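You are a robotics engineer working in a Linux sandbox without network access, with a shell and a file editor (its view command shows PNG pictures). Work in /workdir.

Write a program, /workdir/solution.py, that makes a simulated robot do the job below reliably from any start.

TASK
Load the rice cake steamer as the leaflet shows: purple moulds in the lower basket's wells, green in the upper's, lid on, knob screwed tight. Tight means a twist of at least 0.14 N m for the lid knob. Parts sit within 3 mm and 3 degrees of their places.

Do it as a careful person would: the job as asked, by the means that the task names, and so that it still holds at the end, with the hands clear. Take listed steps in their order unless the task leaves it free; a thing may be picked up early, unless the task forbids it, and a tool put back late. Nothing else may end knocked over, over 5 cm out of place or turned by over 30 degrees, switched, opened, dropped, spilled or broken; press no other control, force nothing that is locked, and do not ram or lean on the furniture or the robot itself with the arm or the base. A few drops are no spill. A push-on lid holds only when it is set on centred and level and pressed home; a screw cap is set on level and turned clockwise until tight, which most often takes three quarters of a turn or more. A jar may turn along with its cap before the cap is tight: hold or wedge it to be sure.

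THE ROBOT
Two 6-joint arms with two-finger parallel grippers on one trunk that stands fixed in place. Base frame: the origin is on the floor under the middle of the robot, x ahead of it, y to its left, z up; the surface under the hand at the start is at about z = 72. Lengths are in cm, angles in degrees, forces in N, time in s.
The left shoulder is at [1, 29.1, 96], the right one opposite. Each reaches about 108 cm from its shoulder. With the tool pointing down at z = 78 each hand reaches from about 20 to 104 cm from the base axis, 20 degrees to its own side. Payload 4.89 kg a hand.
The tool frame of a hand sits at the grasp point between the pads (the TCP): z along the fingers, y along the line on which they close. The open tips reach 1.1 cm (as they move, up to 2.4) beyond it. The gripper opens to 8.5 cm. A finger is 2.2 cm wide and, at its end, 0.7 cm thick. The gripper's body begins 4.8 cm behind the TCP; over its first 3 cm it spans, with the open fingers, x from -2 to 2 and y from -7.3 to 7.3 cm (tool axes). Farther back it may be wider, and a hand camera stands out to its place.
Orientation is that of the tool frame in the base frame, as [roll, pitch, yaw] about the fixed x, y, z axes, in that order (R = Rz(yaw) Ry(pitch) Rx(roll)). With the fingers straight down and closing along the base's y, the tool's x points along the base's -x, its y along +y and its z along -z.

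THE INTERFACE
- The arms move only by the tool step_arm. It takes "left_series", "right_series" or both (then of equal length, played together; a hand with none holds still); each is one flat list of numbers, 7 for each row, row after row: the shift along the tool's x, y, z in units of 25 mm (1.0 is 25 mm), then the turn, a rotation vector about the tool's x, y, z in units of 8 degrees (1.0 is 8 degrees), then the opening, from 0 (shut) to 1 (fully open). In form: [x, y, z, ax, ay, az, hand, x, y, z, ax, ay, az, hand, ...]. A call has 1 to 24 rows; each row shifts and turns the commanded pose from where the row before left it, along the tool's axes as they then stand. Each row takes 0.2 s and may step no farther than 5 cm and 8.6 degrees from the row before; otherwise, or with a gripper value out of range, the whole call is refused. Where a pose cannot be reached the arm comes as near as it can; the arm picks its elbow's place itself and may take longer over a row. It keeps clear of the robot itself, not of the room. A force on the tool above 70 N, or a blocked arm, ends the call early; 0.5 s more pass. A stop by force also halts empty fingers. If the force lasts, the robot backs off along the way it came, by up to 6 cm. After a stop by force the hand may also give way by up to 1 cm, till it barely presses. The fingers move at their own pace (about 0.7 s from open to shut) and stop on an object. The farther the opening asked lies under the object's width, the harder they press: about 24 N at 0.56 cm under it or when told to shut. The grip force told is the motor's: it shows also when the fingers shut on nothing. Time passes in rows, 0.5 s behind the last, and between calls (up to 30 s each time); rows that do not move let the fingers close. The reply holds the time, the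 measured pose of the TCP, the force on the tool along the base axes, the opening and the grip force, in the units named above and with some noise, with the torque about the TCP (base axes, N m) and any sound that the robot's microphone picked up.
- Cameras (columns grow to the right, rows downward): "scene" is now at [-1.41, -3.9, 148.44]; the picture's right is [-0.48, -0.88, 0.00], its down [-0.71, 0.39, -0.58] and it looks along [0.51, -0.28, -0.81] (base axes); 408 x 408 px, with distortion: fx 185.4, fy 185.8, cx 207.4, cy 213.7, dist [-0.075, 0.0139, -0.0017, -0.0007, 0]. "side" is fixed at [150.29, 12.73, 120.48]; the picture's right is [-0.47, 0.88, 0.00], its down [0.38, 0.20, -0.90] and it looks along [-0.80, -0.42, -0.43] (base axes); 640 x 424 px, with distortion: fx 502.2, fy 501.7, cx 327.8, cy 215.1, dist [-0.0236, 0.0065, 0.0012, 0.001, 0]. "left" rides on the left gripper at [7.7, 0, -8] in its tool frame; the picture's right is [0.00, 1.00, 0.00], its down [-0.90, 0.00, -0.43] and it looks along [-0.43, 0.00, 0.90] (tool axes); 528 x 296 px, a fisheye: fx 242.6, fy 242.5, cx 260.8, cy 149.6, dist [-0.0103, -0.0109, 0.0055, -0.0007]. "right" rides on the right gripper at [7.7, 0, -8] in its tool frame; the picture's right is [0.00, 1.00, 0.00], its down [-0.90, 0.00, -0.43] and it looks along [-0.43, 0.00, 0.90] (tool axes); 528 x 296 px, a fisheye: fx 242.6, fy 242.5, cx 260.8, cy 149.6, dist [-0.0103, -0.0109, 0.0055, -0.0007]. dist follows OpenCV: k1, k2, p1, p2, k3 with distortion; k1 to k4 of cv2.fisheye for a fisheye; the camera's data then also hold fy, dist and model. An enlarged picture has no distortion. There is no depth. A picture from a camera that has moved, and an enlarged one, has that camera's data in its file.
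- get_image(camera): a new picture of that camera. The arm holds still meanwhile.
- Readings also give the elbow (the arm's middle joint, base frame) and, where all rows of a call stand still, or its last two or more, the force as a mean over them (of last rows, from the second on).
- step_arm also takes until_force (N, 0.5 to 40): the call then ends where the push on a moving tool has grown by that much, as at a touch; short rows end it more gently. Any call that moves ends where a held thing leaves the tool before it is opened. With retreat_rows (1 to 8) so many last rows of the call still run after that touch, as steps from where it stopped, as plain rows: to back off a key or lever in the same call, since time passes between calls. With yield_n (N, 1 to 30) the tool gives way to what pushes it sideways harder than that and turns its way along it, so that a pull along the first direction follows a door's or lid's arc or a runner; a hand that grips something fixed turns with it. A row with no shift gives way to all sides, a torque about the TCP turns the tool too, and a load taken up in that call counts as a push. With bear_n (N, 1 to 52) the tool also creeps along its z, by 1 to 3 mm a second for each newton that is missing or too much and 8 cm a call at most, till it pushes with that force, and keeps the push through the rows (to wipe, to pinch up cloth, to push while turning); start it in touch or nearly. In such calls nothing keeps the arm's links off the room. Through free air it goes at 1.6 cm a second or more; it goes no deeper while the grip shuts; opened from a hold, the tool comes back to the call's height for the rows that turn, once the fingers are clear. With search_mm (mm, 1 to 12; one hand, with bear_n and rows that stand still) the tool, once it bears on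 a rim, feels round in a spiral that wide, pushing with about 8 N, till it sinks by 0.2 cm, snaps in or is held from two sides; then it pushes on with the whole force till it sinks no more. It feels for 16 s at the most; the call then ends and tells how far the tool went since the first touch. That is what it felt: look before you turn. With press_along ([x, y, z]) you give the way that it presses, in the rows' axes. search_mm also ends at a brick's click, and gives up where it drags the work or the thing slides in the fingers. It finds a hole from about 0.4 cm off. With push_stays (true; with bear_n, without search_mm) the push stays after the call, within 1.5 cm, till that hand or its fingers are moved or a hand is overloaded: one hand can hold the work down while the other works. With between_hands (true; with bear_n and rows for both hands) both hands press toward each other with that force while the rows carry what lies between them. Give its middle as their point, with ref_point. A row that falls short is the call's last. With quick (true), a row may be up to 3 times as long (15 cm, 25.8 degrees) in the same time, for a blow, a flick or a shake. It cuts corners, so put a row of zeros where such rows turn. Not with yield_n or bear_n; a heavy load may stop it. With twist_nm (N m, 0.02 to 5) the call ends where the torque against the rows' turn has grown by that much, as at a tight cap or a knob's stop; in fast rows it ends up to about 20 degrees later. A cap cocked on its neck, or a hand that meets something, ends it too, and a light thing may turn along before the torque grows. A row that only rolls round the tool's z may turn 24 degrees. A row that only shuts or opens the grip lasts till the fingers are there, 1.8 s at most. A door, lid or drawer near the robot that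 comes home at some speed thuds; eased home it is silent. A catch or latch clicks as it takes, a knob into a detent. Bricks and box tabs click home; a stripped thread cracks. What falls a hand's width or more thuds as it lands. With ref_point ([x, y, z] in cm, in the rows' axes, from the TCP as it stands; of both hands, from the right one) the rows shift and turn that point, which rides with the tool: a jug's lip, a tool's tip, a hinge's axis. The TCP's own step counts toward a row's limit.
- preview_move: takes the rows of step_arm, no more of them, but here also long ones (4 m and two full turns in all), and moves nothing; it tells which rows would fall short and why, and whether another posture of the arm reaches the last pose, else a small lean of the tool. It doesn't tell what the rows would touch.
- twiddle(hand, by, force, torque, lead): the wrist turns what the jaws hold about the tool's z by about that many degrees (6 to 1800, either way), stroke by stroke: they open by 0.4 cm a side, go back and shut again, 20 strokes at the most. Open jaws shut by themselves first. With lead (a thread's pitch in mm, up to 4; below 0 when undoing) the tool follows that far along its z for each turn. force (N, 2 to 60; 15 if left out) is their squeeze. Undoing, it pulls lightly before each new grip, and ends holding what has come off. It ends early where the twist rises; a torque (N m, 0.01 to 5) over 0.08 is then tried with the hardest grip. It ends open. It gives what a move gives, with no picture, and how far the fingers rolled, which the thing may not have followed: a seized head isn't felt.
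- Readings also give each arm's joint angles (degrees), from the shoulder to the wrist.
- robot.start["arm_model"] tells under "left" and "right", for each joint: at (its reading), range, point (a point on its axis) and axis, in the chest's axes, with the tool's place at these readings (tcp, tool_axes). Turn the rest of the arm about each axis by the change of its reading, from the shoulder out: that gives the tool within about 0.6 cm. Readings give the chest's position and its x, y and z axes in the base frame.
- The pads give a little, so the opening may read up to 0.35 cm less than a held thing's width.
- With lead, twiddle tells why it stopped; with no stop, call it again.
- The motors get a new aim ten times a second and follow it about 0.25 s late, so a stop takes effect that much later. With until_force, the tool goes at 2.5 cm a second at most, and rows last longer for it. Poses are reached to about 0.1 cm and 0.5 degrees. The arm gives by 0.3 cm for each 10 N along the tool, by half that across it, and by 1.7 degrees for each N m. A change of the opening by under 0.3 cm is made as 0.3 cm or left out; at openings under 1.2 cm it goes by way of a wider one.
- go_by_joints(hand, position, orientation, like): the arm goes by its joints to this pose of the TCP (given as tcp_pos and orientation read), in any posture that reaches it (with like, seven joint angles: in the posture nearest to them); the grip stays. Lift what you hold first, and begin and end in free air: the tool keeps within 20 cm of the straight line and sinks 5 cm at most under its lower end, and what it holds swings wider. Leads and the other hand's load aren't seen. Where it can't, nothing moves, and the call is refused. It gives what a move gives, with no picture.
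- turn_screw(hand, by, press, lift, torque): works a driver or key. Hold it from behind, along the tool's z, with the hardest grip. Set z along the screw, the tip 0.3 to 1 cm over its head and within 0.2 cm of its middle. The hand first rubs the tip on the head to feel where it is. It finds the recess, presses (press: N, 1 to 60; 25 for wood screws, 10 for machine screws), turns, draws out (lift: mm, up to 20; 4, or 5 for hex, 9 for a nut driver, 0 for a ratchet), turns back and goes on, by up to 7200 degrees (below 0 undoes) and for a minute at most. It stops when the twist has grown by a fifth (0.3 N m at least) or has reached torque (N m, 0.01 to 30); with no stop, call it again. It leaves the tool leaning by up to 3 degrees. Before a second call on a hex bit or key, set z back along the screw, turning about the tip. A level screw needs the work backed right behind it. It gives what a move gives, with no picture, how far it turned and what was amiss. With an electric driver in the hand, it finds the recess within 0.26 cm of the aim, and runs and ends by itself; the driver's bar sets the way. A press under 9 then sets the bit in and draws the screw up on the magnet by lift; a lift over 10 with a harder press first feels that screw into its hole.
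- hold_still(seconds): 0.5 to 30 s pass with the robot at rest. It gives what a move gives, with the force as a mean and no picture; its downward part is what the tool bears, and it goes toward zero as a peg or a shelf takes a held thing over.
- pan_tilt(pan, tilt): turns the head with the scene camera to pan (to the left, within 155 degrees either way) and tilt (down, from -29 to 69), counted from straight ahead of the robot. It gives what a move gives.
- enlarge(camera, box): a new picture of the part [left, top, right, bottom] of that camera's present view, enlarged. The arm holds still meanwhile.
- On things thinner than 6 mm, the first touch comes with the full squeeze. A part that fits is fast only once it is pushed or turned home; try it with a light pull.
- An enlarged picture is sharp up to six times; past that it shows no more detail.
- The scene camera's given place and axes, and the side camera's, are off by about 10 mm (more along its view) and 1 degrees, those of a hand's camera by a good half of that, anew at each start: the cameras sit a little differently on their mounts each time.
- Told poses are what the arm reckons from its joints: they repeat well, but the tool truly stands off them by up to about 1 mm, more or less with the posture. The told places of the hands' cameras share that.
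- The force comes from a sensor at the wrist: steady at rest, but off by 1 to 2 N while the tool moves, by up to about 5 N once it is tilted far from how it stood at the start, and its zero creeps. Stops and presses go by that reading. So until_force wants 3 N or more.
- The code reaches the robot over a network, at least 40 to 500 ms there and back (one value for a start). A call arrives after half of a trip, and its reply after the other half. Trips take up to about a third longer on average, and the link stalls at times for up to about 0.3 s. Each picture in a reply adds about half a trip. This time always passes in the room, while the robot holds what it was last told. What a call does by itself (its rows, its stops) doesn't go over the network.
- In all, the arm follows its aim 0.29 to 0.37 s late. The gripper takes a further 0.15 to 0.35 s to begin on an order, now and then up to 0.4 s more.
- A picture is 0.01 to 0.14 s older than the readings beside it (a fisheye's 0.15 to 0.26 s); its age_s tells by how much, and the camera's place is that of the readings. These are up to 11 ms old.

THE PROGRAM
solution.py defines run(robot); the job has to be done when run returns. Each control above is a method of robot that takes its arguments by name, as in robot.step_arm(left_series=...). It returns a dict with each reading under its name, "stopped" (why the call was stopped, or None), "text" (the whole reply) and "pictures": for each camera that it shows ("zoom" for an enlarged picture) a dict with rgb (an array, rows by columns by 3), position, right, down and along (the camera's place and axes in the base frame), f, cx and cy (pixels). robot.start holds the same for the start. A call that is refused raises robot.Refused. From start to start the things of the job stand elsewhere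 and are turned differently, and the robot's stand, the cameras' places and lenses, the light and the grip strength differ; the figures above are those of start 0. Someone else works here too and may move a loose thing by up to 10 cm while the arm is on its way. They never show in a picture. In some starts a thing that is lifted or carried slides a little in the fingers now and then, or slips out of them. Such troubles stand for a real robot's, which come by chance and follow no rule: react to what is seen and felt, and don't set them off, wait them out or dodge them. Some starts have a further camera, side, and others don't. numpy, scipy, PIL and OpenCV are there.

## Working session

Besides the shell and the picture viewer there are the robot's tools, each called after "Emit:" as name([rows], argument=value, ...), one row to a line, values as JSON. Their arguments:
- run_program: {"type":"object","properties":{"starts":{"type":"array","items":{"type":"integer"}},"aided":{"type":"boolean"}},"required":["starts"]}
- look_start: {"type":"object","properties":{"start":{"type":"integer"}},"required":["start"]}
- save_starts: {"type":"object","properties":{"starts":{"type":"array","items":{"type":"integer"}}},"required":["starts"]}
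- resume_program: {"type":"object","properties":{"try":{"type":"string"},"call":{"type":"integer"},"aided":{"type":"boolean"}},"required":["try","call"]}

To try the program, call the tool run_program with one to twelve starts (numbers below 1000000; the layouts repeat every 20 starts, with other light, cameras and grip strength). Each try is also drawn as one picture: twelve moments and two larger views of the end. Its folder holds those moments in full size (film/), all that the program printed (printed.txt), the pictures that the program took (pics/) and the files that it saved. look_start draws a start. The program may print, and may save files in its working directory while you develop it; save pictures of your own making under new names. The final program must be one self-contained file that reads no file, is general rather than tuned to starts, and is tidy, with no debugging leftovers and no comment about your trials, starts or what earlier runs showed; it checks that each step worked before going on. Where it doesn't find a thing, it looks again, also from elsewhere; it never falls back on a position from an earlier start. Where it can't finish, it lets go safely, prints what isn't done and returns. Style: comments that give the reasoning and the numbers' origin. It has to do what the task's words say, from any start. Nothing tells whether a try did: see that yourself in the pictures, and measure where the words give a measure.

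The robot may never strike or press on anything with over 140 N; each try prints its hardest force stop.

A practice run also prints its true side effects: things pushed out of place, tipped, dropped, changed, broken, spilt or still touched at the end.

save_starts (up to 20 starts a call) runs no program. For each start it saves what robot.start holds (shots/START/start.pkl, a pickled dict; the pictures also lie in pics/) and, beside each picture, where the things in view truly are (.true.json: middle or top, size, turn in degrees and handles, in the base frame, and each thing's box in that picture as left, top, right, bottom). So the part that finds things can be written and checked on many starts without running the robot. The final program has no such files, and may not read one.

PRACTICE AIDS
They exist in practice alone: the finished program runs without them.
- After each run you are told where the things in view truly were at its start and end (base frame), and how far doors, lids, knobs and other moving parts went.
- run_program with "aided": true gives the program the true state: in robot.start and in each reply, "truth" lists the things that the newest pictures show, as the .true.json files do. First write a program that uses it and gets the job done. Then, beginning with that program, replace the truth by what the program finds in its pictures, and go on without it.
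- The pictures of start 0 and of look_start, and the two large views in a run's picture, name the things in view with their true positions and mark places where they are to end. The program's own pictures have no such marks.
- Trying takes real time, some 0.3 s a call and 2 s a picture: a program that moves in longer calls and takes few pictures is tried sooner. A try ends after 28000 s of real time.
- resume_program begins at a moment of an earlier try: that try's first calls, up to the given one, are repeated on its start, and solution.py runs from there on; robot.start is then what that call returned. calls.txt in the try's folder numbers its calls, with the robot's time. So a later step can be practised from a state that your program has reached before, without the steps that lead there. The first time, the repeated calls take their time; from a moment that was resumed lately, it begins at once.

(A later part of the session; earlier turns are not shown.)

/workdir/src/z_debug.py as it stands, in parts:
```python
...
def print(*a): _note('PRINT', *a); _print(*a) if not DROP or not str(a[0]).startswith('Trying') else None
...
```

Emit:
run_program(starts=[600,601,602,603,604,605,606,607,608,609,610,611])

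```text
start 600: the program ran to its end; ended at 837 s after 361 calls; force stops 0; side effects: none; picture: runs/051_start600/film.png
truly, at the start (base frame, cm): steamer pot middle [72.0, -32.7, 74.7], turned -180.0 degrees; steamer basket middle [96.0, -35.2, 74.4], turned 146.0 degrees; purple cake mould middle [84.6, -13.7, 73.4], turned 46.0 degrees; purple cake mould middle [92.3, -18.3, 73.4], turned 155.0 degrees; purple cake mould middle [61.3, -17.7, 73.4], turned -158.0 degrees; purple cake mould middle [70.8, -12.0, 73.4], turned -73.0 degrees; purple cake mould middle [54.3, -18.4, 73.4], turned -86.0 degrees; steamer basket middle [47.6, -35.7, 74.4], turned -145.0 degrees; green cake mould middle [53.9, -12.3, 73.4], turned -174.0 degrees; green cake mould middle [74.6, -20.5, 73.4], turned 90.0 degrees; green cake mould middle [29.7, -17.2, 73.4], turned 1.0 degrees; green cake mould middle [35.8, -14.7, 73.4], turned 57.0 degrees; green cake mould middle [45.4, -12.4, 73.4], turned -64.0 degrees; steamer lid middle [107.1, -18.5, 73.9], turned 176.0 degrees; lid knob middle [43.6, -53.0, 73.4], turned 131.0 degrees; steamer leaflet middle [73.2, -54.2, 85.3], turned 180.0 degrees
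truly, at the end (base frame, cm): steamer pot middle [72.1, -32.7, 74.7], turned 180.0 degrees; steamer basket middle [72.0, -32.6, 79.1], turned -180.0 degrees; purple cake mould middle [76.5, -34.1, 78.5], turned -69.0 degrees; purple cake mould middle [72.0, -37.2, 78.5], turned 134.0 degrees; purple cake mould middle [69.3, -28.9, 78.5], turned -88.0 degrees; purple cake mould middle [74.7, -29.0, 78.5], turned 164.0 degrees; purple cake mould middle [67.6, -34.1, 78.5], turned -17.0 degrees; steamer basket middle [72.0, -32.7, 83.2], turned -180.0 degrees; green cake mould middle [76.5, -34.1, 82.6], turned -74.0 degrees; green cake mould middle [72.0, -37.3, 82.6], turned 79.0 degrees; green cake mould middle [67.7, -34.1, 82.6], turned 51.0 degrees; green cake mould middle [69.3, -29.0, 82.6], turned -53.0 degrees; green cake mould middle [74.7, -28.9, 82.6], turned 6.0 degrees; steamer lid middle [72.1, -32.7, 86.8], turned 170.0 degrees; lid knob middle [72.1, -32.7, 89.1], turned 31.0 degrees; steamer leaflet middle [73.2, -54.2, 85.3], turned 180.0 degrees
Trying again: the knob slipped from the fingers.
The knob is tight at 0.26 N m.
The steamer is loaded and closed.

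start 601: the program ran to its end; ended at 733 s after 351 calls; force stops 0; side effects: none; picture: runs/051_start601/film.png
truly, at the start (base frame, cm): steamer pot middle [72.0, -32.7, 74.7], turned -180.0 degrees; steamer basket middle [95.5, -35.7, 74.4], turned 140.0 degrees; purple cake mould middle [62.0, -12.8, 73.4], turned 79.0 degrees; purple cake mould middle [78.5, -13.0, 73.4], turned -64.0 degrees; purple cake mould middle [94.4, -12.8, 73.4], turned -48.0 degrees; purple cake mould middle [68.3, -18.7, 73.4], turned -180.0 degrees; purple cake mould middle [55.5, -13.1, 73.4], turned -83.0 degrees; steamer basket middle [48.4, -32.8, 74.4], turned -149.0 degrees; green cake mould middle [29.9, -16.9, 73.4], turned 10.0 degrees; green cake mould middle [78.0, -19.3, 73.4], turned 97.0 degrees; green cake mould middle [30.3, -38.1, 73.4], turned -104.0 degrees; green cake mould middle [46.3, -11.9, 73.4], turned -9.0 degrees; green cake mould middle [30.1, -31.0, 73.4], turned -36.0 degrees; steamer lid middle [109.2, -20.0, 73.9], turned -179.0 degrees; lid knob middle [37.3, -15.2, 73.4], turned -79.0 degrees; steamer leaflet middle [72.0, -53.8, 85.3], turned -180.0 degrees
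truly, at the end (base frame, cm): steamer pot middle [72.0, -32.7, 74.7], turned 180.0 degrees; steamer basket middle [72.1, -32.6, 79.1], turned 180.0 degrees; purple cake mould middle [69.3, -28.9, 78.5], turned 169.0 degrees; purple cake mould middle [76.5, -34.1, 78.5], turned -4.0 degrees; purple cake mould middle [72.0, -37.3, 78.5], turned -67.0 degrees; purple cake mould middle [74.7, -29.0, 78.5], turned 110.0 degrees; purple cake mould middle [67.6, -34.1, 78.5], turned 146.0 degrees; steamer basket middle [72.0, -32.7, 83.2], turned -180.0 degrees; green cake mould middle [74.7, -28.9, 82.6], turned 70.0 degrees; green cake mould middle [72.0, -37.3, 82.6], turned 76.0 degrees; green cake mould middle [67.7, -34.2, 82.6], turned -74.0 degrees; green cake mould middle [76.5, -34.1, 82.6], turned 60.0 degrees; green cake mould middle [69.4, -28.9, 82.6], turned -146.0 degrees; steamer lid middle [72.1, -32.8, 86.8], turned 173.0 degrees; lid knob middle [72.1, -32.8, 89.1], turned -165.0 degrees; steamer leaflet middle [72.0, -53.8, 85.3], turned -180.0 degrees
Trying again: the fingers missed the purple mould.
The knob is tight at 0.23 N m.
The steamer is loaded and closed.

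start 602: the program ran to its end; ended at 777 s after 347 calls; force stops 0; side effects: none; picture: runs/051_start602/film.png
truly, at the start (base frame, cm): steamer pot middle [72.0, -32.7, 74.7], turned -180.0 degrees; steamer basket middle [96.5, -35.0, 74.4], turned 146.0 degrees; purple cake mould middle [78.3, -17.6, 73.4], turned 80.0 degrees; purple cake mould middle [84.6, -17.4, 73.4], turned 78.0 degrees; purple cake mould middle [96.2, -11.1, 73.4], turned -146.0 degrees; purple cake mould middle [70.5, -18.6, 73.4], turned -167.0 degrees; purple cake mould middle [86.1, -10.4, 73.4], turned -97.0 degrees; steamer basket middle [48.5, -35.9, 74.4], turned -142.0 degrees; green cake mould middle [53.5, -15.7, 73.4], turned 17.0 degrees; green cake mould middle [63.0, -11.9, 73.4], turned -48.0 degrees; green cake mould middle [34.1, -18.0, 73.4], turned -13.0 degrees; green cake mould middle [33.0, -54.5, 73.4], turned -32.0 degrees; green cake mould middle [70.4, -11.6, 73.4], turned -17.0 degrees; steamer lid middle [109.2, -17.7, 73.9], turned 178.0 degrees; lid knob middle [30.9, -25.0, 73.4], turned 139.0 degrees; steamer leaflet middle [72.0, -53.9, 85.3], turned -180.0 degrees
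truly, at the end (base frame, cm): steamer pot middle [72.0, -32.7, 74.7], turned 180.0 degrees; steamer basket middle [72.0, -32.6, 79.1], turned -180.0 degrees; purple cake mould middle [69.3, -29.0, 78.5], turned -171.0 degrees; purple cake mould middle [74.8, -29.0, 78.5], turned 138.0 degrees; purple cake mould middle [72.0, -37.3, 78.5], turned 164.0 degrees; purple cake mould middle [67.6, -34.1, 78.5], turned 93.0 degrees; purple cake mould middle [76.4, -34.1, 78.5], turned 133.0 degrees; steamer basket middle [72.0, -32.8, 83.2], turned -180.0 degrees; green cake mould middle [74.7, -29.0, 82.6], turned -93.0 degrees; green cake mould middle [76.4, -34.1, 82.6], turned 12.0 degrees; green cake mould middle [69.2, -29.0, 82.6], turned 47.0 degrees; green cake mould middle [67.6, -34.2, 82.6], turned 58.0 degrees; green cake mould middle [72.0, -37.3, 82.6], turned -47.0 degrees; steamer lid middle [72.0, -32.6, 86.8], turned -179.0 degrees; lid knob middle [72.0, -32.6, 89.1], turned 65.0 degrees; steamer leaflet middle [72.0, -53.9, 85.3], turned -180.0 degrees
Trying again: the fingers missed the purple mould.
The knob is tight at 0.23 N m.
The steamer is loaded and closed.

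start 603: the program ran to its end; ended at 699 s after 349 calls; force stops 0; side effects: none; picture: runs/051_start603/film.png
truly, at the start (base frame, cm): steamer pot middle [72.0, -32.7, 74.7], turned -180.0 degrees; steamer basket middle [95.2, -35.9, 74.4], turned 142.0 degrees; purple cake mould middle [87.8, -12.7, 73.4], turned -118.0 degrees; purple cake mould middle [90.0, -18.9, 73.4], turned 180.0 degrees; purple cake mould middle [59.0, -11.8, 73.4], turned -173.0 degrees; purple cake mould middle [67.1, -11.7, 73.4], turned 172.0 degrees; purple cake mould middle [72.7, -19.3, 73.4], turned 172.0 degrees; steamer basket middle [47.7, -35.6, 74.4], turned -147.0 degrees; green cake mould middle [39.3, -14.0, 73.4], turned 130.0 degrees; green cake mould middle [55.1, -18.2, 73.4], turned -47.0 degrees; green cake mould middle [30.0, -22.8, 73.4], turned -15.0 degrees; green cake mould middle [30.7, -33.1, 73.4], turned 175.0 degrees; green cake mould middle [74.7, -11.4, 73.4], turned 165.0 degrees; steamer lid middle [108.7, -17.8, 73.9], turned 178.0 degrees; lid knob middle [45.8, -14.9, 73.4], turned -131.0 degrees; steamer leaflet middle [77.7, -54.7, 85.3], turned -180.0 degrees
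truly, at the end (base frame, cm): steamer pot middle [72.0, -32.7, 74.7], turned 180.0 degrees; steamer basket middle [72.1, -32.7, 79.1], turned -180.0 degrees; purple cake mould middle [76.4, -34.1, 78.5], turned 122.0 degrees; purple cake mould middle [72.1, -37.3, 78.5], turned 159.0 degrees; purple cake mould middle [67.6, -34.2, 78.5], turned -123.0 degrees; purple cake mould middle [69.3, -29.0, 78.5], turned -118.0 degrees; purple cake mould middle [74.8, -28.9, 78.5], turned 132.0 degrees; steamer basket middle [72.1, -32.8, 83.2], turned -180.0 degrees; green cake mould middle [74.7, -29.0, 82.6], turned 20.0 degrees; green cake mould middle [76.5, -34.1, 82.6], turned 20.0 degrees; green cake mould middle [69.4, -28.9, 82.6], turned 45.0 degrees; green cake mould middle [67.6, -34.2, 82.6], turned 101.0 degrees; green cake mould middle [72.0, -37.3, 82.6], turned 135.0 degrees; steamer lid middle [72.0, -32.7, 86.8], turned 171.0 degrees; lid knob middle [72.0, -32.7, 89.1], turned 153.0 degrees; steamer leaflet middle [77.7, -54.7, 85.3], turned -180.0 degrees
Trying again: the fingers missed the green mould.
The knob is tight at 0.24 N m.
The steamer is loaded and closed.

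start 604: the program ran to its end; ended at 702 s after 327 calls; force stops 0; side effects: none; picture: runs/051_start604/film.png
truly, at the start (base frame, cm): steamer pot middle [72.0, -32.7, 74.7], turned -180.0 degrees; steamer basket middle [96.5, -35.2, 74.4], turned 140.0 degrees; purple cake mould middle [72.6, -12.1, 73.4], turned -112.0 degrees; purple cake mould middle [93.3, -16.4, 73.4], turned 138.0 degrees; purple cake mould middle [75.7, -19.3, 73.4], turned -58.0 degrees; purple cake mould middle [84.5, -12.9, 73.4], turned -98.0 degrees; purple cake mould middle [55.5, -15.8, 73.4], turned -162.0 degrees; steamer basket middle [48.5, -35.9, 74.4], turned -142.0 degrees; green cake mould middle [30.9, -14.0, 73.4], turned 138.0 degrees; green cake mould middle [62.2, -12.6, 73.4], turned 119.0 degrees; green cake mould middle [43.5, -18.0, 73.4], turned 152.0 degrees; green cake mould middle [30.7, -32.2, 73.4], turned -80.0 degrees; green cake mould middle [39.2, -10.9, 73.4], turned 150.0 degrees; steamer lid middle [107.2, -19.7, 73.9], turned 180.0 degrees; lid knob middle [28.9, -23.9, 73.4], turned -107.0 degrees; steamer leaflet middle [72.0, -53.9, 85.3], turned -180.0 degrees
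truly, at the end (base frame, cm): steamer pot middle [72.0, -32.7, 74.7], turned 180.0 degrees; steamer basket middle [72.0, -32.7, 79.1], turned -180.0 degrees; purple cake mould middle [69.2, -28.9, 78.5], turned -51.0 degrees; purple cake mould middle [72.1, -37.4, 78.5], turned 87.0 degrees; purple cake mould middle [74.7, -28.9, 78.5], turned -89.0 degrees; purple cake mould middle [76.4, -34.2, 78.5], turned 142.0 degrees; purple cake mould middle [67.6, -34.1, 78.5], turned 73.0 degrees; steamer basket middle [72.0, -32.7, 83.2], turned -180.0 degrees; green cake mould middle [69.3, -29.0, 82.6], turned -163.0 degrees; green cake mould middle [72.0, -37.3, 82.6], turned 59.0 degrees; green cake mould middle [74.8, -29.0, 82.6], turned -145.0 degrees; green cake mould middle [67.6, -34.1, 82.6], turned 150.0 degrees; green cake mould middle [76.4, -34.1, 82.6], turned -150.0 degrees; steamer lid middle [72.1, -32.7, 86.8], turned -179.0 degrees; lid knob middle [72.1, -32.7, 89.1], turned 178.0 degrees; steamer leaflet middle [72.0, -53.9, 85.3], turned -180.0 degrees
Trying again: the fingers missed the basket.
The knob is tight at 0.24 N m.
The steamer is loaded and closed.

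start 605: the program ran to its end; ended at 586 s after 309 calls; force stops 0; side effects: none; picture: runs/051_start605/film.png
truly, at the start (base frame, cm): steamer pot middle [72.0, -32.7, 74.7], turned -180.0 degrees; steamer basket middle [96.8, -35.6, 74.4], turned 142.0 degrees; purple cake mould middle [78.9, -18.3, 73.4], turned -84.0 degrees; purple cake mould middle [89.4, -13.6, 73.4], turned -162.0 degrees; purple cake mould middle [56.5, -12.5, 73.4], turned 155.0 degrees; purple cake mould middle [64.3, -17.8, 73.4], turned -121.0 degrees; purple cake mould middle [71.7, -12.0, 73.4], turned -63.0 degrees; steamer basket middle [48.5, -35.9, 74.4], turned -142.0 degrees; green cake mould middle [40.1, -17.2, 73.4], turned 98.0 degrees; green cake mould middle [40.1, -8.2, 73.4], turned -75.0 degrees; green cake mould middle [49.6, -11.3, 73.4], turned 1.0 degrees; green cake mould middle [31.1, -18.4, 73.4], turned -69.0 degrees; green cake mould middle [47.9, -17.3, 73.4], turned -160.0 degrees; steamer lid middle [107.3, -18.1, 73.9], turned 176.0 degrees; lid knob middle [31.3, -39.3, 73.4], turned -170.0 degrees; steamer leaflet middle [72.4, -54.4, 85.3], turned -180.0 degrees
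truly, at the end (base frame, cm): steamer pot middle [72.0, -32.7, 74.7], turned 180.0 degrees; steamer basket middle [72.1, -32.7, 79.1], turned -180.0 degrees; purple cake mould middle [76.4, -34.0, 78.5], turned 156.0 degrees; purple cake mould middle [72.0, -37.3, 78.5], turned 168.0 degrees; purple cake mould middle [67.6, -34.1, 78.5], turned 26.0 degrees; purple cake mould middle [69.2, -28.9, 78.5], turned -52.0 degrees; purple cake mould middle [74.7, -28.9, 78.5], turned 7.0 degrees; steamer basket middle [72.0, -32.8, 83.2], turned -180.0 degrees; green cake mould middle [69.2, -29.0, 82.6], turned 157.0 degrees; green cake mould middle [74.7, -28.9, 82.6], turned -15.0 degrees; green cake mould middle [72.0, -37.3, 82.6], turned 41.0 degrees; green cake mould middle [67.6, -34.1, 82.6], turned 162.0 degrees; green cake mould middle [76.4, -34.1, 82.6], turned -79.0 degrees; steamer lid middle [72.1, -32.7, 86.8], turned 170.0 degrees; lid knob middle [72.1, -32.7, 89.1], turned 121.0 degrees; steamer leaflet middle [72.4, -54.4, 85.3], turned -180.0 degrees
The knob is tight at 0.26 N m.
The steamer is loaded and closed.

start 606: the program ran to its end; ended at 736 s after 331 calls; force stops 0; side effects: none; picture: runs/051_start606/film.png
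truly, at the start (base frame, cm): steamer pot middle [72.0, -32.7, 74.7], turned -180.0 degrees; steamer basket middle [95.2, -35.9, 74.4], turned 142.0 degrees; purple cake mould middle [74.0, -11.0, 73.4], turned -30.0 degrees; purple cake mould middle [88.6, -19.0, 73.4], turned -10.0 degrees; purple cake mould middle [80.7, -14.4, 73.4], turned 167.0 degrees; purple cake mould middle [95.2, -15.7, 73.4], turned -27.0 degrees; purple cake mould middle [64.7, -17.2, 73.4], turned -166.0 degrees; steamer basket middle [48.5, -35.9, 74.4], turned -142.0 degrees; green cake mould middle [37.0, -12.9, 73.4], turned 130.0 degrees; green cake mould middle [67.2, -9.9, 73.4], turned 55.0 degrees; green cake mould middle [28.7, -12.9, 73.4], turned -55.0 degrees; green cake mould middle [56.5, -18.0, 73.4], turned 146.0 degrees; green cake mould middle [71.2, -19.3, 73.4], turned 11.0 degrees; steamer lid middle [108.9, -18.6, 73.9], turned -176.0 degrees; lid knob middle [29.8, -27.6, 73.4], turned 126.0 degrees; steamer leaflet middle [72.5, -54.2, 85.3], turned 179.0 degrees
truly, at the end (base frame, cm): steamer pot middle [72.0, -32.7, 74.7], turned 180.0 degrees; steamer basket middle [72.1, -32.7, 79.1], turned -180.0 degrees; purple cake mould middle [69.3, -28.9, 78.5], turned -120.0 degrees; purple cake mould middle [76.4, -34.1, 78.5], turned -120.0 degrees; purple cake mould middle [74.8, -28.9, 78.5], turned -123.0 degrees; purple cake mould middle [72.1, -37.4, 78.5], turned 3.0 degrees; purple cake mould middle [67.7, -34.2, 78.5], turned -116.0 degrees; steamer basket middle [72.0, -32.7, 83.2], turned -180.0 degrees; green cake mould middle [69.3, -28.9, 82.6], turned -170.0 degrees; green cake mould middle [72.0, -37.2, 82.6], turned 25.0 degrees; green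 cake mould middle [67.6, -34.1, 82.6], turned 165.0 degrees; green cake mould middle [74.8, -28.9, 82.6], turned -134.0 degrees; green cake mould middle [76.4, -34.1, 82.6], turned 91.0 degrees; steamer lid middle [72.0, -32.6, 86.8], turned 179.0 degrees; lid knob middle [72.0, -32.6, 89.1], turned 71.0 degrees; steamer leaflet middle [72.5, -54.2, 85.3], turned 179.0 degrees
The knob is tight at 0.26 N m.
The steamer is loaded and closed.

start 607: the program ran to its end; ended at 654 s after 308 calls; force stops 0; side effects: none; picture: runs/051_start607/film.png
truly, at the start (base frame, cm): steamer pot middle [72.0, -32.7, 74.7], turned -180.0 degrees; steamer basket middle [96.6, -35.6, 74.4], turned 148.0 degrees; purple cake mould middle [86.2, -18.1, 73.4], turned 166.0 degrees; purple cake mould middle [76.0, -11.1, 73.4], turned -61.0 degrees; purple cake mould middle [67.5, -13.6, 73.4], turned -123.0 degrees; purple cake mould middle [76.4, -19.9, 73.4], turned -121.0 degrees; purple cake mould middle [57.6, -15.9, 73.4], turned -132.0 degrees; steamer basket middle [48.5, -35.9, 74.4], turned -142.0 degrees; green cake mould middle [36.6, -10.4, 73.4], turned -49.0 degrees; green cake mould middle [30.5, -42.1, 73.4], turned -156.0 degrees; green cake mould middle [43.7, -14.2, 73.4], turned -117.0 degrees; green cake mould middle [29.1, -10.6, 73.4], turned -126.0 degrees; green cake mould middle [49.9, -13.0, 73.4], turned 177.0 degrees; steamer lid middle [105.6, -18.5, 73.9], turned -180.0 degrees; lid knob middle [29.9, -34.4, 73.4], turned 0.0 degrees; steamer leaflet middle [72.0, -53.8, 85.3], turned -180.0 degrees
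truly, at the end (base frame, cm): steamer pot middle [72.1, -32.7, 74.7], turned 180.0 degrees; steamer basket middle [72.1, -32.7, 79.1], turned 180.0 degrees; purple cake mould middle [72.0, -37.3, 78.5], turned 146.0 degrees; purple cake mould middle [76.5, -34.2, 78.5], turned 179.0 degrees; purple cake mould middle [69.4, -28.9, 78.5], turned -53.0 degrees; purple cake mould middle [74.7, -29.0, 78.5], turned -152.0 degrees; purple cake mould middle [67.6, -34.1, 78.5], turned -82.0 degrees; steamer basket middle [72.0, -32.8, 83.2], turned 180.0 degrees; green cake mould middle [74.7, -29.0, 82.6], turned -170.0 degrees; green cake mould middle [67.7, -34.2, 82.6], turned -146.0 degrees; green cake mould middle [76.4, -34.2, 82.6], turned -38.0 degrees; green cake mould middle [69.3, -28.9, 82.6], turned -73.0 degrees; green cake mould middle [72.0, -37.4, 82.6], turned -143.0 degrees; steamer lid middle [72.1, -32.7, 86.8], turned 172.0 degrees; lid knob middle [72.1, -32.7, 89.1], turned -68.0 degrees; steamer leaflet middle [72.0, -53.8, 85.3], turned -180.0 degrees
The knob is tight at 0.22 N m.
The steamer is loaded and closed.

start 608: the program ran to its end; ended at 660 s after 325 calls; force stops 0; side effects: none; picture: runs/051_start608/film.png
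truly, at the start (base frame, cm): steamer pot middle [72.0, -32.7, 74.7], turned -180.0 degrees; steamer basket middle [98.7, -34.3, 74.4], turned 135.0 degrees; purple cake mould middle [81.8, -14.7, 73.4], turned 81.0 degrees; purple cake mould middle [75.3, -11.1, 73.4], turned -10.0 degrees; purple cake mould middle [93.7, -14.9, 73.4], turned -21.0 degrees; purple cake mould middle [74.8, -18.5, 73.4], turned 72.0 degrees; purple cake mould middle [39.3, -10.5, 73.4], turned 12.0 degrees; steamer basket middle [46.3, -32.7, 74.4], turned -153.0 degrees; green cake mould middle [26.5, -17.9, 73.4], turned 111.0 degrees; green cake mould middle [67.7, -18.4, 73.4], turned 85.0 degrees; green cake mould middle [49.4, -12.5, 73.4], turned 111.0 degrees; green cake mould middle [26.5, -32.4, 73.4], turned -149.0 degrees; green cake mould middle [27.5, -10.4, 73.4], turned 156.0 degrees; steamer lid middle [107.2, -19.6, 73.9], turned -180.0 degrees; lid knob middle [29.2, -25.1, 73.4], turned 125.0 degrees; steamer leaflet middle [72.0, -53.8, 85.3], turned -180.0 degrees
truly, at the end (base frame, cm): steamer pot middle [72.1, -32.7, 74.7], turned 180.0 degrees; steamer basket middle [72.1, -32.7, 79.1], turned 180.0 degrees; purple cake mould middle [76.5, -34.1, 78.5], turned -40.0 degrees; purple cake mould middle [74.8, -29.0, 78.5], turned -58.0 degrees; purple cake mould middle [72.1, -37.3, 78.5], turned -51.0 degrees; purple cake mould middle [69.4, -28.9, 78.5], turned 142.0 degrees; purple cake mould middle [67.7, -34.1, 78.5], turned -118.0 degrees; steamer basket middle [72.1, -32.7, 83.2], turned 180.0 degrees; green cake mould middle [69.4, -28.9, 82.6], turned 172.0 degrees; green cake mould middle [72.1, -37.2, 82.6], turned 25.0 degrees; green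 cake mould middle [76.6, -34.1, 82.6], turned 171.0 degrees; green cake mould middle [67.7, -34.1, 82.6], turned 141.0 degrees; green cake mould middle [74.8, -28.9, 82.6], turned -145.0 degrees; steamer lid middle [72.0, -32.7, 86.8], turned 169.0 degrees; lid knob middle [72.0, -32.7, 89.1], turned 51.0 degrees; steamer leaflet middle [72.0, -53.8, 85.3], turned -180.0 degrees
Trying again: the fingers missed the purple mould.
The knob is tight at 0.23 N m.
The steamer is loaded and closed.

start 609: the program ran to its end; ended at 695 s after 336 calls; force stops 0; side effects: none; picture: runs/051_start609/film.png
truly, at the start (base frame, cm): steamer pot middle [72.0, -27.7, 74.7], turned -180.0 degrees; steamer basket middle [98.1, -30.5, 74.4], turned 140.0 degrees; purple cake mould middle [88.7, -12.9, 73.4], turned 74.0 degrees; purple cake mould middle [72.5, -11.2, 73.4], turned 82.0 degrees; purple cake mould middle [55.0, -12.9, 73.4], turned 16.0 degrees; purple cake mould middle [78.8, -10.0, 73.4], turned 94.0 degrees; purple cake mould middle [62.3, -14.2, 73.4], turned 174.0 degrees; steamer basket middle [48.5, -30.9, 74.4], turned -142.0 degrees; green cake mould middle [35.0, -9.9, 73.4], turned -18.0 degrees; green cake mould middle [42.2, -12.9, 73.4], turned 45.0 degrees; green cake mould middle [65.6, -7.3, 73.4], turned 29.0 degrees; green cake mould middle [28.3, -8.3, 73.4], turned -25.0 degrees; green cake mould middle [57.2, -6.3, 73.4], turned 168.0 degrees; steamer lid middle [107.6, -13.3, 73.9], turned -176.0 degrees; lid knob middle [31.0, -34.0, 73.4], turned -133.0 degrees; steamer leaflet middle [72.0, -48.8, 85.3], turned -180.0 degrees
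truly, at the end (base frame, cm): steamer pot middle [72.0, -27.7, 74.7], turned 180.0 degrees; steamer basket middle [72.0, -27.5, 79.1], turned -180.0 degrees; purple cake mould middle [72.1, -32.2, 78.5], turned 54.0 degrees; purple cake mould middle [74.8, -23.9, 78.5], turned -38.0 degrees; purple cake mould middle [67.7, -29.1, 78.5], turned 76.0 degrees; purple cake mould middle [76.4, -29.1, 78.5], turned 124.0 degrees; purple cake mould middle [69.3, -23.9, 78.5], turned 64.0 degrees; steamer basket middle [72.2, -27.6, 83.2], turned -180.0 degrees; green cake mould middle [69.4, -23.9, 82.6], turned -98.0 degrees; green cake mould middle [74.8, -23.9, 82.6], turned 105.0 degrees; green cake mould middle [72.1, -32.2, 82.6], turned 39.0 degrees; green cake mould middle [67.7, -29.0, 82.6], turned 14.0 degrees; green cake mould middle [76.6, -29.0, 82.6], turned 68.0 degrees; steamer lid middle [72.1, -27.6, 86.8], turned -75.0 degrees; lid knob middle [72.1, -27.6, 89.1], turned 5.0 degrees; steamer leaflet middle [72.0, -48.8, 85.3], turned -180.0 degrees
The knob is tight at 0.21 N m.
The steamer is loaded and closed.

start 610: the program ran to its end; ended at 627 s after 307 calls; force stops 0; side effects: none; picture: runs/051_start610/film.png
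truly, at the start (base frame, cm): steamer pot middle [72.0, -32.7, 74.7], turned -180.0 degrees; steamer basket middle [99.5, -35.1, 74.4], turned 154.0 degrees; purple cake mould middle [86.6, -19.2, 73.4], turned 89.0 degrees; purple cake mould middle [93.1, -12.6, 73.4], turned 155.0 degrees; purple cake mould middle [80.9, -13.0, 73.4], turned 165.0 degrees; purple cake mould middle [50.5, -15.4, 73.4], turned 40.0 degrees; purple cake mould middle [67.7, -17.4, 73.4], turned 165.0 degrees; steamer basket middle [48.3, -33.4, 74.4], turned -147.0 degrees; green cake mould middle [29.5, -24.9, 73.4], turned 88.0 degrees; green cake mould middle [42.0, -13.0, 73.4], turned 107.0 degrees; green cake mould middle [61.2, -15.6, 73.4], turned -155.0 degrees; green cake mould middle [32.4, -13.1, 73.4], turned 147.0 degrees; green cake mould middle [63.8, -9.4, 73.4], turned -3.0 degrees; steamer lid middle [107.2, -19.7, 73.9], turned -180.0 degrees; lid knob middle [30.8, -45.2, 73.4], turned -169.0 degrees; steamer leaflet middle [72.0, -53.8, 85.3], turned -180.0 degrees
truly, at the end (base frame, cm): steamer pot middle [72.0, -32.7, 74.7], turned 180.0 degrees; steamer basket middle [72.0, -32.7, 79.1], turned -180.0 degrees; purple cake mould middle [76.4, -34.1, 78.5], turned -22.0 degrees; purple cake mould middle [72.2, -37.2, 78.5], turned -175.0 degrees; purple cake mould middle [74.8, -28.8, 78.5], turned -125.0 degrees; purple cake mould middle [67.6, -34.1, 78.5], turned -90.0 degrees; purple cake mould middle [69.3, -28.9, 78.5], turned 155.0 degrees; steamer basket middle [71.9, -32.7, 83.2], turned 180.0 degrees; green cake mould middle [67.6, -34.0, 82.6], turned 139.0 degrees; green cake mould middle [74.7, -28.9, 82.6], turned 168.0 degrees; green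 cake mould middle [76.4, -34.1, 82.6], turned -65.0 degrees; green cake mould middle [69.3, -28.9, 82.6], turned 27.0 degrees; green cake mould middle [72.0, -37.2, 82.6], turned 37.0 degrees; steamer lid middle [72.0, -32.6, 86.8], turned 173.0 degrees; lid knob middle [72.0, -32.6, 89.1], turned 107.0 degrees; steamer leaflet middle [72.0, -53.8, 85.3], turned -180.0 degrees
The knob is tight at 0.23 N m.
The steamer is loaded and closed.

start 611: the program ran to its end; ended at 709 s after 326 calls; force stops 0; side effects: none; picture: runs/051_start611/film.png
truly, at the start (base frame, cm): steamer pot middle [72.0, -32.7, 74.7], turned -180.0 degrees; steamer basket middle [95.9, -35.7, 74.4], turned 140.0 degrees; purple cake mould middle [66.2, -16.4, 73.4], turned 175.0 degrees; purple cake mould middle [72.2, -19.4, 73.4], turned -166.0 degrees; purple cake mould middle [72.1, -13.4, 73.4], turned 180.0 degrees; purple cake mould middle [79.0, -11.0, 73.4], turned 7.0 degrees; purple cake mould middle [85.5, -16.9, 73.4], turned -163.0 degrees; steamer basket middle [46.7, -35.4, 74.4], turned -151.0 degrees; green cake mould middle [56.5, -8.7, 73.4], turned 129.0 degrees; green cake mould middle [50.4, -18.7, 73.4], turned -94.0 degrees; green cake mould middle [28.8, -26.6, 73.4], turned -82.0 degrees; green cake mould middle [30.0, -15.3, 73.4], turned 127.0 degrees; green cake mould middle [43.9, -15.9, 73.4], turned -180.0 degrees; steamer lid middle [105.7, -19.2, 73.9], turned 170.0 degrees; lid knob middle [36.9, -12.4, 73.4], turned -153.0 degrees; steamer leaflet middle [72.0, -53.8, 85.3], turned -180.0 degrees
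truly, at the end (base frame, cm): steamer pot middle [72.0, -32.7, 74.7], turned 180.0 degrees; steamer basket middle [72.1, -32.6, 79.1], turned 180.0 degrees; purple cake mould middle [67.7, -34.1, 78.5], turned 45.0 degrees; purple cake mould middle [69.4, -28.9, 78.5], turned -116.0 degrees; purple cake mould middle [74.9, -28.9, 78.5], turned -170.0 degrees; purple cake mould middle [76.5, -34.2, 78.5], turned -113.0 degrees; purple cake mould middle [72.0, -37.3, 78.5], turned 167.0 degrees; steamer basket middle [72.1, -32.7, 83.2], turned 179.0 degrees; green cake mould middle [72.0, -37.3, 82.6], turned 169.0 degrees; green cake mould middle [76.4, -34.2, 82.6], turned -18.0 degrees; green cake mould middle [67.7, -34.1, 82.6], turned -122.0 degrees; green cake mould middle [69.4, -28.9, 82.6], turned -173.0 degrees; green cake mould middle [74.8, -29.0, 82.6], turned -110.0 degrees; steamer lid middle [72.1, -32.7, 86.8], turned 170.0 degrees; lid knob middle [72.1, -32.7, 89.1], turned -1.0 degrees; steamer leaflet middle [72.0, -53.8, 85.3], turned -180.0 degrees
Trying again: the knob slipped from the fingers.
The knob is tight at 0.34 N m.
The steamer is loaded and closed.
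```

View /workdir/runs/051_start609/film.png

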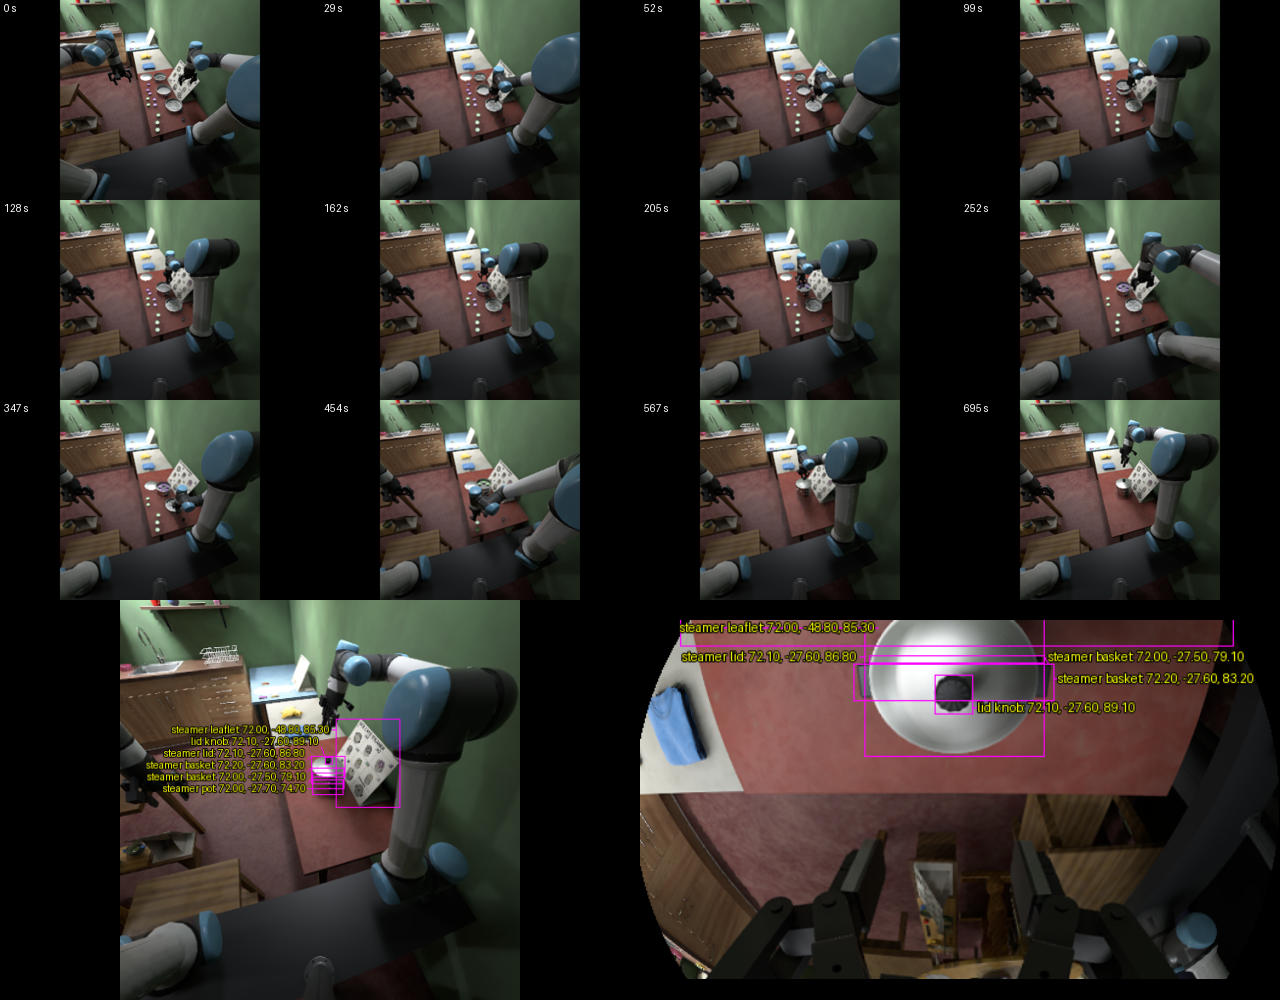

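```bash
cd /workdir && grep -n "def " src/f_job.py; tail -45 runs/051_start609/calls.txt | cut -c1-220
```

```text
14:    def __init__(self, robot):
23:    def persist(self, step, *arguments):
35:    def fetch_lid(self):
46:    def swing_in(self, hover):
56:    def place_cover(self, kind):
84:    def check_cover(self, cover):
99:    def add_cover(self, kind):
105:    def place_mould(self, colour, well):
124:    def check_wells(self, colour):
144:    def empty_wells(self, colour):
149:    def fill(self, colour):
159:    def stud(self):
163:    def wound_back(self):
168:    def knob_on_stud(self):
182:    def start_knob(self):
207:    def screw_down(self):
234:    def fit_knob(self):
249:    def add_knob(self):
252:    def do(self):
260:    def withdraw(self):
271:def run(robot):
292 581.5 s step_arm
293 583.4 s step_arm
294 584.6 s step_arm
295 586.0 s step_arm
296 592.0 s step_arm
297 595.4 s step_arm
298 598.0 s step_arm
299 599.2 s step_arm
300 601.4 s step_arm
301 606.2 s step_arm
302 608.0 s step_arm
303 609.2 s step_arm
304 614.8 s step_arm
305 618.0 s step_arm
306 620.1 s step_arm
307 625.3 s step_arm
308 627.3 s step_arm
309 628.5 s step_arm
310 634.1 s step_arm
311 637.5 s step_arm
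312 639.5 s step_arm
313 644.7 s step_arm
314 646.5 s step_arm
315 647.8 s step_arm
316 653.3 s step_arm
317 656.7 s step_arm
318 658.8 s step_arm
319 666.0 s step_arm
320 667.8 s step_arm
321 669.0 s step_arm
322 674.6 s step_arm
323 677.8 s step_arm
324 679.2 s step_arm
325 680.8 s step_arm
326 682.1 s step_arm
327 684.0 s step_arm
328 685.1 s step_arm
329 687.0 s step_arm
330 688.4 s step_arm
331 688.5 s enlarge
332 690.1 s step_arm
333 690.2 s enlarge
334 691.7 s step_arm
335 693.5 s step_arm
336 694.9 s step_arm
```

```bash
cd /workdir && sed -n 1,22p src/f_job.py; sed -n 155,290p src/f_job.py; ls runs/051_start609 runs/051_start609/pics | tail -20
```

```text
# ---------------------------------------------------------------------------------------------
# The leaflet's steps

TRIES = 8
SIDE = 55.0             # round the stack from its far side; from 45 on a leaning lid is in reach
STROKE = 280.0          # of the 350 degrees that the last joint can turn
TIGHT = 0.21            # N m: half as much again as the 0.14 asked for
KNOB_SINKS = 1.05       # from the stud's top to where the knob's foot meets the dome


class Job(Handler):
    def __init__(self, robot):
        super().__init__(robot)
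        self.steps = [('the lower basket', self.add_cover, 'basket'),
                      ('the purple moulds', self.fill, 'purple'),
                      ('the upper basket', self.add_cover, 'basket'),
                      ('the green moulds', self.fill, 'green'),
                      ('the lid', self.add_cover, 'lid'),
                      ('the knob', self.add_knob)]

                self.dropped = False
                return
        raise Failure(f'not every {name(colour)} sits in its well')

    def stud(self):
        """The tip of the lid's stud."""
        return self.top().pose(HEIGHT['lid'] * UP)

    def wound_back(self):
        """The hand's axes from which a stroke uses the middle of the last joint's range."""
        # The wrist hangs beside the arm's plane, which puts that middle 12 degrees to the right.
        return hand_axes(bearing(self.stud() - ARM_BASE) - 12 + STROKE / 2)

    def knob_on_stud(self):
        """Has an earlier try left the knob on the stud? One that slips just above it drops onto
        the thread, and lifting it off again would take the lid along."""
        room = self.room
        knob = room.stack[-1] if room.stack[-1].kind == 'knob' else self.find('knob')
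        if knob.middle[2] < self.top().pose.p[2]:
            return False
        self.locate_stack()
        # Standing on the dome beside the stud, its foot would be 1.35 cm off or more.
        if knob in room.loose and span(knob.pose.p - self.stud()) < 1.0:
            room.loose.remove(knob)
            room.stack.append(Part('knob', Pose(self.stud() - KNOB_SINKS * UP)))
        return room.stack[-1].kind == 'knob'

    def start_knob(self):
        """Set the knob on the stud and give it its first stroke."""
        arm, knob = self.arm, self.find_upright('knob')
        self.locate_stack()
        self.pick(knob)
        stud = self.stud()
        seat = upright(stud, bearing(self.wound_back()[:, 1]) - bearing(self.held.pose.R[1]))
        self.travel((seat * self.held.pose.inverse()).raised(1.5))
        if not self.measure_held():
            raise Trouble('the knob was not seen in the hand')
        # It lands on the stud's tip or, with the tip in its bore, on the thread 0.7 cm lower. The
        # thread catches at the lightest touch, so it goes on till it would be 1 cm into the dome.
        if self.lower(seat * self.held.pose.inverse(), 0.3, KNOB_SINKS + 1.0) is None:
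            raise Trouble('the stud was not felt under the knob')
        # From here on the knob must not be lifted: the lid would follow.
        self.held = None
        self.room.stack.append(Part('knob', Pose(stud - KNOB_SINKS * UP)))
        # The hand may lean, so it goes round the stud and presses straight down.
        on_stud = Pose(stud).inverse() * arm.aim
        poses = [upright(stud, -angle) * on_stud for angle in np.arange(8, STROKE + 1, 8)]
        down = [float(value) for value in -UP @ arm.aim.R]
        arm.play(poses, bear_n=8, twist_nm=0.1, press_along=down)
        arm.ease_off(JAWS['knob'].open)
        self.check(self.back_off(4.0))

    def screw_down(self):
        """Turn the knob till it is tight; gives the twist. Pressing keeps the lid from turning."""
        arm, jaws = self.arm, JAWS['knob']
        # The pads are on its head. Stroke by stroke they draw the lid onto the hand's axis.
        head = self.top().mean_pose((HEIGHT['lid'] + 2.5) * UP)
        grip = self.centred(Pose(head, self.wound_back()))
        arm.opening = jaws.open
        self.travel(grip.raised(4.0))
        blocked = arm.feel(grip, 0.5, 6.0) is not None
        arm.move([arm.aim])
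        for _ in range(9):      # four turns take it home, that is five strokes
            zero = arm.read('torque')[2]
            if blocked or abs(arm.grip(0.0) - jaws.held) > 0.3:
                self.lost.append(self.room.stack.pop())
                raise Trouble('the knob has not stayed on the stud')
            if arm.roll(STROKE, 14, bear_n=8, twist_nm=0.1):
                break
            arm.ease_off(jaws.release)
            self.check(arm.move(between(arm.aim, grip, 1.0, long_way=True)))
        # The last degrees go in small steps, with the twist read at rest.
        for _ in range(8):
            arm.play([arm.aim * upright((0, 0, 0), 4)] * 3, bear_n=10)
            twist = abs(arm.read('torque')[2] - zero)
            if twist > TIGHT:
                return twist
        raise Trouble('the knob does not get tight')

    def fit_knob(self):
        if not self.knob_on_stud():
            self.start_knob()
        twist = self.screw_down()
        self.arm.ease_off(JAWS['knob'].open)
        self.check(self.back_off(8.0))
        self.locate_stack()
        knob = self.room.stack[-1]
        view = self.look_at(knob.middle, 16, 45, size=3.0)
        pose, support = fit_edges([view], 'knob', knob.pose, DOWNWARD)
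        _note('knobfit', pose.p - knob.pose.p, support)
        if support < 0.4 or pose.p[2] - knob.pose.p[2] > 0.4:
            raise Trouble('the knob is not down on the lid')
        print(f'The knob is tight at {twist:.2f} N m.')

    def add_knob(self):
        self.persist(self.fit_knob)

    def do(self):
        self.persist(self.park_left_arm)
        self.persist(self.survey)
        while self.steps:
            _, step, *arguments = self.steps[0]
            step(*arguments)
            self.steps.pop(0)

    def withdraw(self):
        """Put down or let go of whatever is held, and leave the hand high above the table."""
        try:
            self.clear_hand()
        except Trouble:
            if self.held:       # no free spot: lower it till it rests on what is under it
                self.arm.feel(self.arm.aim.raised(self.room.table - self.arm.aim.p[2]), 0.3)
                self.let_go(8.0)
        self.back_off(max(SURVEY_HEIGHT - self.arm.aim.p[2], 0))


def run(robot):
    job = Job(robot)
    try:
        job.do()
        print('The steamer is loaded and closed.')
    except (Failure, robot.Refused) as failure:
        print(f'Stopped: {failure}. Not done: {", ".join(step[0] for step in job.steps)}.')
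    job.withdraw()
296_zoom.json
296_zoom.png
298_zoom.json
298_zoom.png
300_zoom.json
300_zoom.png
310_zoom.json
310_zoom.png
318_zoom.json
318_zoom.png
320_zoom.json
320_zoom.png
322_zoom.json
322_zoom.png
330_zoom.json
330_zoom.png
376_zoom.json
376_zoom.png
378_zoom.json
378_zoom.png
```

```bash
cd /workdir && cp solution.py dev/final_v3.py && cat > solution.py <<'E'
import numpy as np
def run(robot):
    r = robot.hold_still(seconds=1.0)
    zero = r['right_torque'][2]
    print('start', r['right_tcp_pos'], r['right_orientation'], r['right_gripper_width'], zero)
    r = robot.step_arm(right_series=[0,0,0,0,0,0,0]*3)
    print('shut', r['right_gripper_width'], r['right_torque'], r['right_force'])
    for i in range(22):
        r = robot.step_arm(right_series=[0,0,0,0,0,-1.5/8,0]+[0,0,0,0,0,0,0]*2, bear_n=20)
        print(i, 'yaw', r['right_orientation'][2], 'twist', round(r['right_torque'][2]-zero,3), 'force', r['right_force'])
    robot.step_arm(right_series=[0,0,0,0,0,0,1]*3)
E
```

```text
(no output)
```

Emit:
resume_program(try="051_start609", call=327)

```text
start 609: the program ran to its end; ended at 721 s after 25 calls; force stops 0; side effects: none; picture: runs/052_start609/film.png
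truly, at the start (base frame, cm): steamer pot middle [72.0, -27.7, 74.7], turned -180.0 degrees; steamer basket middle [98.1, -30.5, 74.4], turned 140.0 degrees; purple cake mould middle [88.7, -12.9, 73.4], turned 74.0 degrees; purple cake mould middle [72.5, -11.2, 73.4], turned 82.0 degrees; purple cake mould middle [55.0, -12.9, 73.4], turned 16.0 degrees; purple cake mould middle [78.8, -10.0, 73.4], turned 94.0 degrees; purple cake mould middle [62.3, -14.2, 73.4], turned 174.0 degrees; steamer basket middle [48.5, -30.9, 74.4], turned -142.0 degrees; green cake mould middle [35.0, -9.9, 73.4], turned -18.0 degrees; green cake mould middle [42.2, -12.9, 73.4], turned 45.0 degrees; green cake mould middle [65.6, -7.3, 73.4], turned 29.0 degrees; green cake mould middle [28.3, -8.3, 73.4], turned -25.0 degrees; green cake mould middle [57.2, -6.3, 73.4], turned 168.0 degrees; steamer lid middle [107.6, -13.3, 73.9], turned -176.0 degrees; lid knob middle [31.0, -34.0, 73.4], turned -133.0 degrees; steamer leaflet middle [72.0, -48.8, 85.3], turned -180.0 degrees
truly, at the end (base frame, cm): steamer pot middle [72.1, -27.6, 74.7], turned -180.0 degrees; steamer basket middle [72.1, -27.5, 79.1], turned -180.0 degrees; purple cake mould middle [72.2, -32.2, 78.5], turned 54.0 degrees; purple cake mould middle [74.9, -23.8, 78.5], turned -38.0 degrees; purple cake mould middle [67.8, -29.1, 78.5], turned 76.0 degrees; purple cake mould middle [76.5, -29.1, 78.5], turned 124.0 degrees; purple cake mould middle [69.4, -23.9, 78.5], turned 64.0 degrees; steamer basket middle [72.2, -27.6, 83.2], turned -180.0 degrees; green cake mould middle [69.4, -23.9, 82.6], turned -98.0 degrees; green cake mould middle [74.9, -23.9, 82.6], turned 105.0 degrees; green cake mould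 middle [72.2, -32.2, 82.6], turned 39.0 degrees; green cake mould middle [67.8, -29.0, 82.6], turned 15.0 degrees; green cake mould middle [76.7, -29.0, 82.6], turned 68.0 degrees; steamer lid middle [72.3, -27.6, 86.8], turned -75.0 degrees; lid knob middle [72.3, -27.6, 89.1], turned 37.0 degrees; steamer leaflet middle [72.0, -48.8, 85.3], turned -180.0 degrees
start [72.13, -27.64, 91.47] [-179.9, 0.0, -81.5] 4.64 -0.01
shut 3.27 [-0.01, 0.07, -0.01] [0.4, 0.0, 1.1]
0 yaw -81.3 twist -0.21 force [-3.0, -0.3, 19.3]
1 yaw -79.6 twist -0.17 force [-3.1, -0.6, 19.9]
2 yaw -77.9 twist -0.19 force [-2.8, -1.2, 19.9]
3 yaw -76.8 twist -0.16 force [-3.3, -1.4, 19.9]
4 yaw -75.0 twist -0.14 force [-3.4, -1.4, 21.6]
5 yaw -73.2 twist -0.14 force [-2.7, -0.4, 19.8]
6 yaw -71.9 twist -0.12 force [-3.9, -0.5, 21.2]
7 yaw -70.6 twist -0.12 force [-3.6, -0.5, 19.8]
8 yaw -68.9 twist -0.1 force [-3.3, 0.0, 20.2]
9 yaw -67.2 twist -0.08 force [-3.5, 0.1, 19.3]
10 yaw -65.9 twist -0.06 force [-3.2, -0.7, 19.5]
11 yaw -64.2 twist -0.05 force [-0.9, -1.2, 18.9]
12 yaw -62.8 twist -0.03 force [-1.2, -2.1, 18.9]
13 yaw -61.3 twist -0.03 force [-3.2, -1.1, 19.9]
14 yaw -59.9 twist -0.06 force [-1.1, -1.3, 18.9]
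15 yaw -58.3 twist -0.04 force [-3.8, -0.3, 19.3]
16 yaw -56.7 twist -0.04 force [-0.6, -1.0, 19.2]
17 yaw -55.3 twist -0.04 force [-1.3, -0.7, 19.1]
18 yaw -53.9 twist -0.04 force [-1.4, -1.1, 19.6]
19 yaw -52.2 twist -0.02 force [-0.3, -1.8, 19.0]
20 yaw -50.7 twist -0.02 force [-0.7, -1.4, 19.3]
21 yaw -49.3 twist -0.03 force [-1.2, -2.2, 21.4]
```

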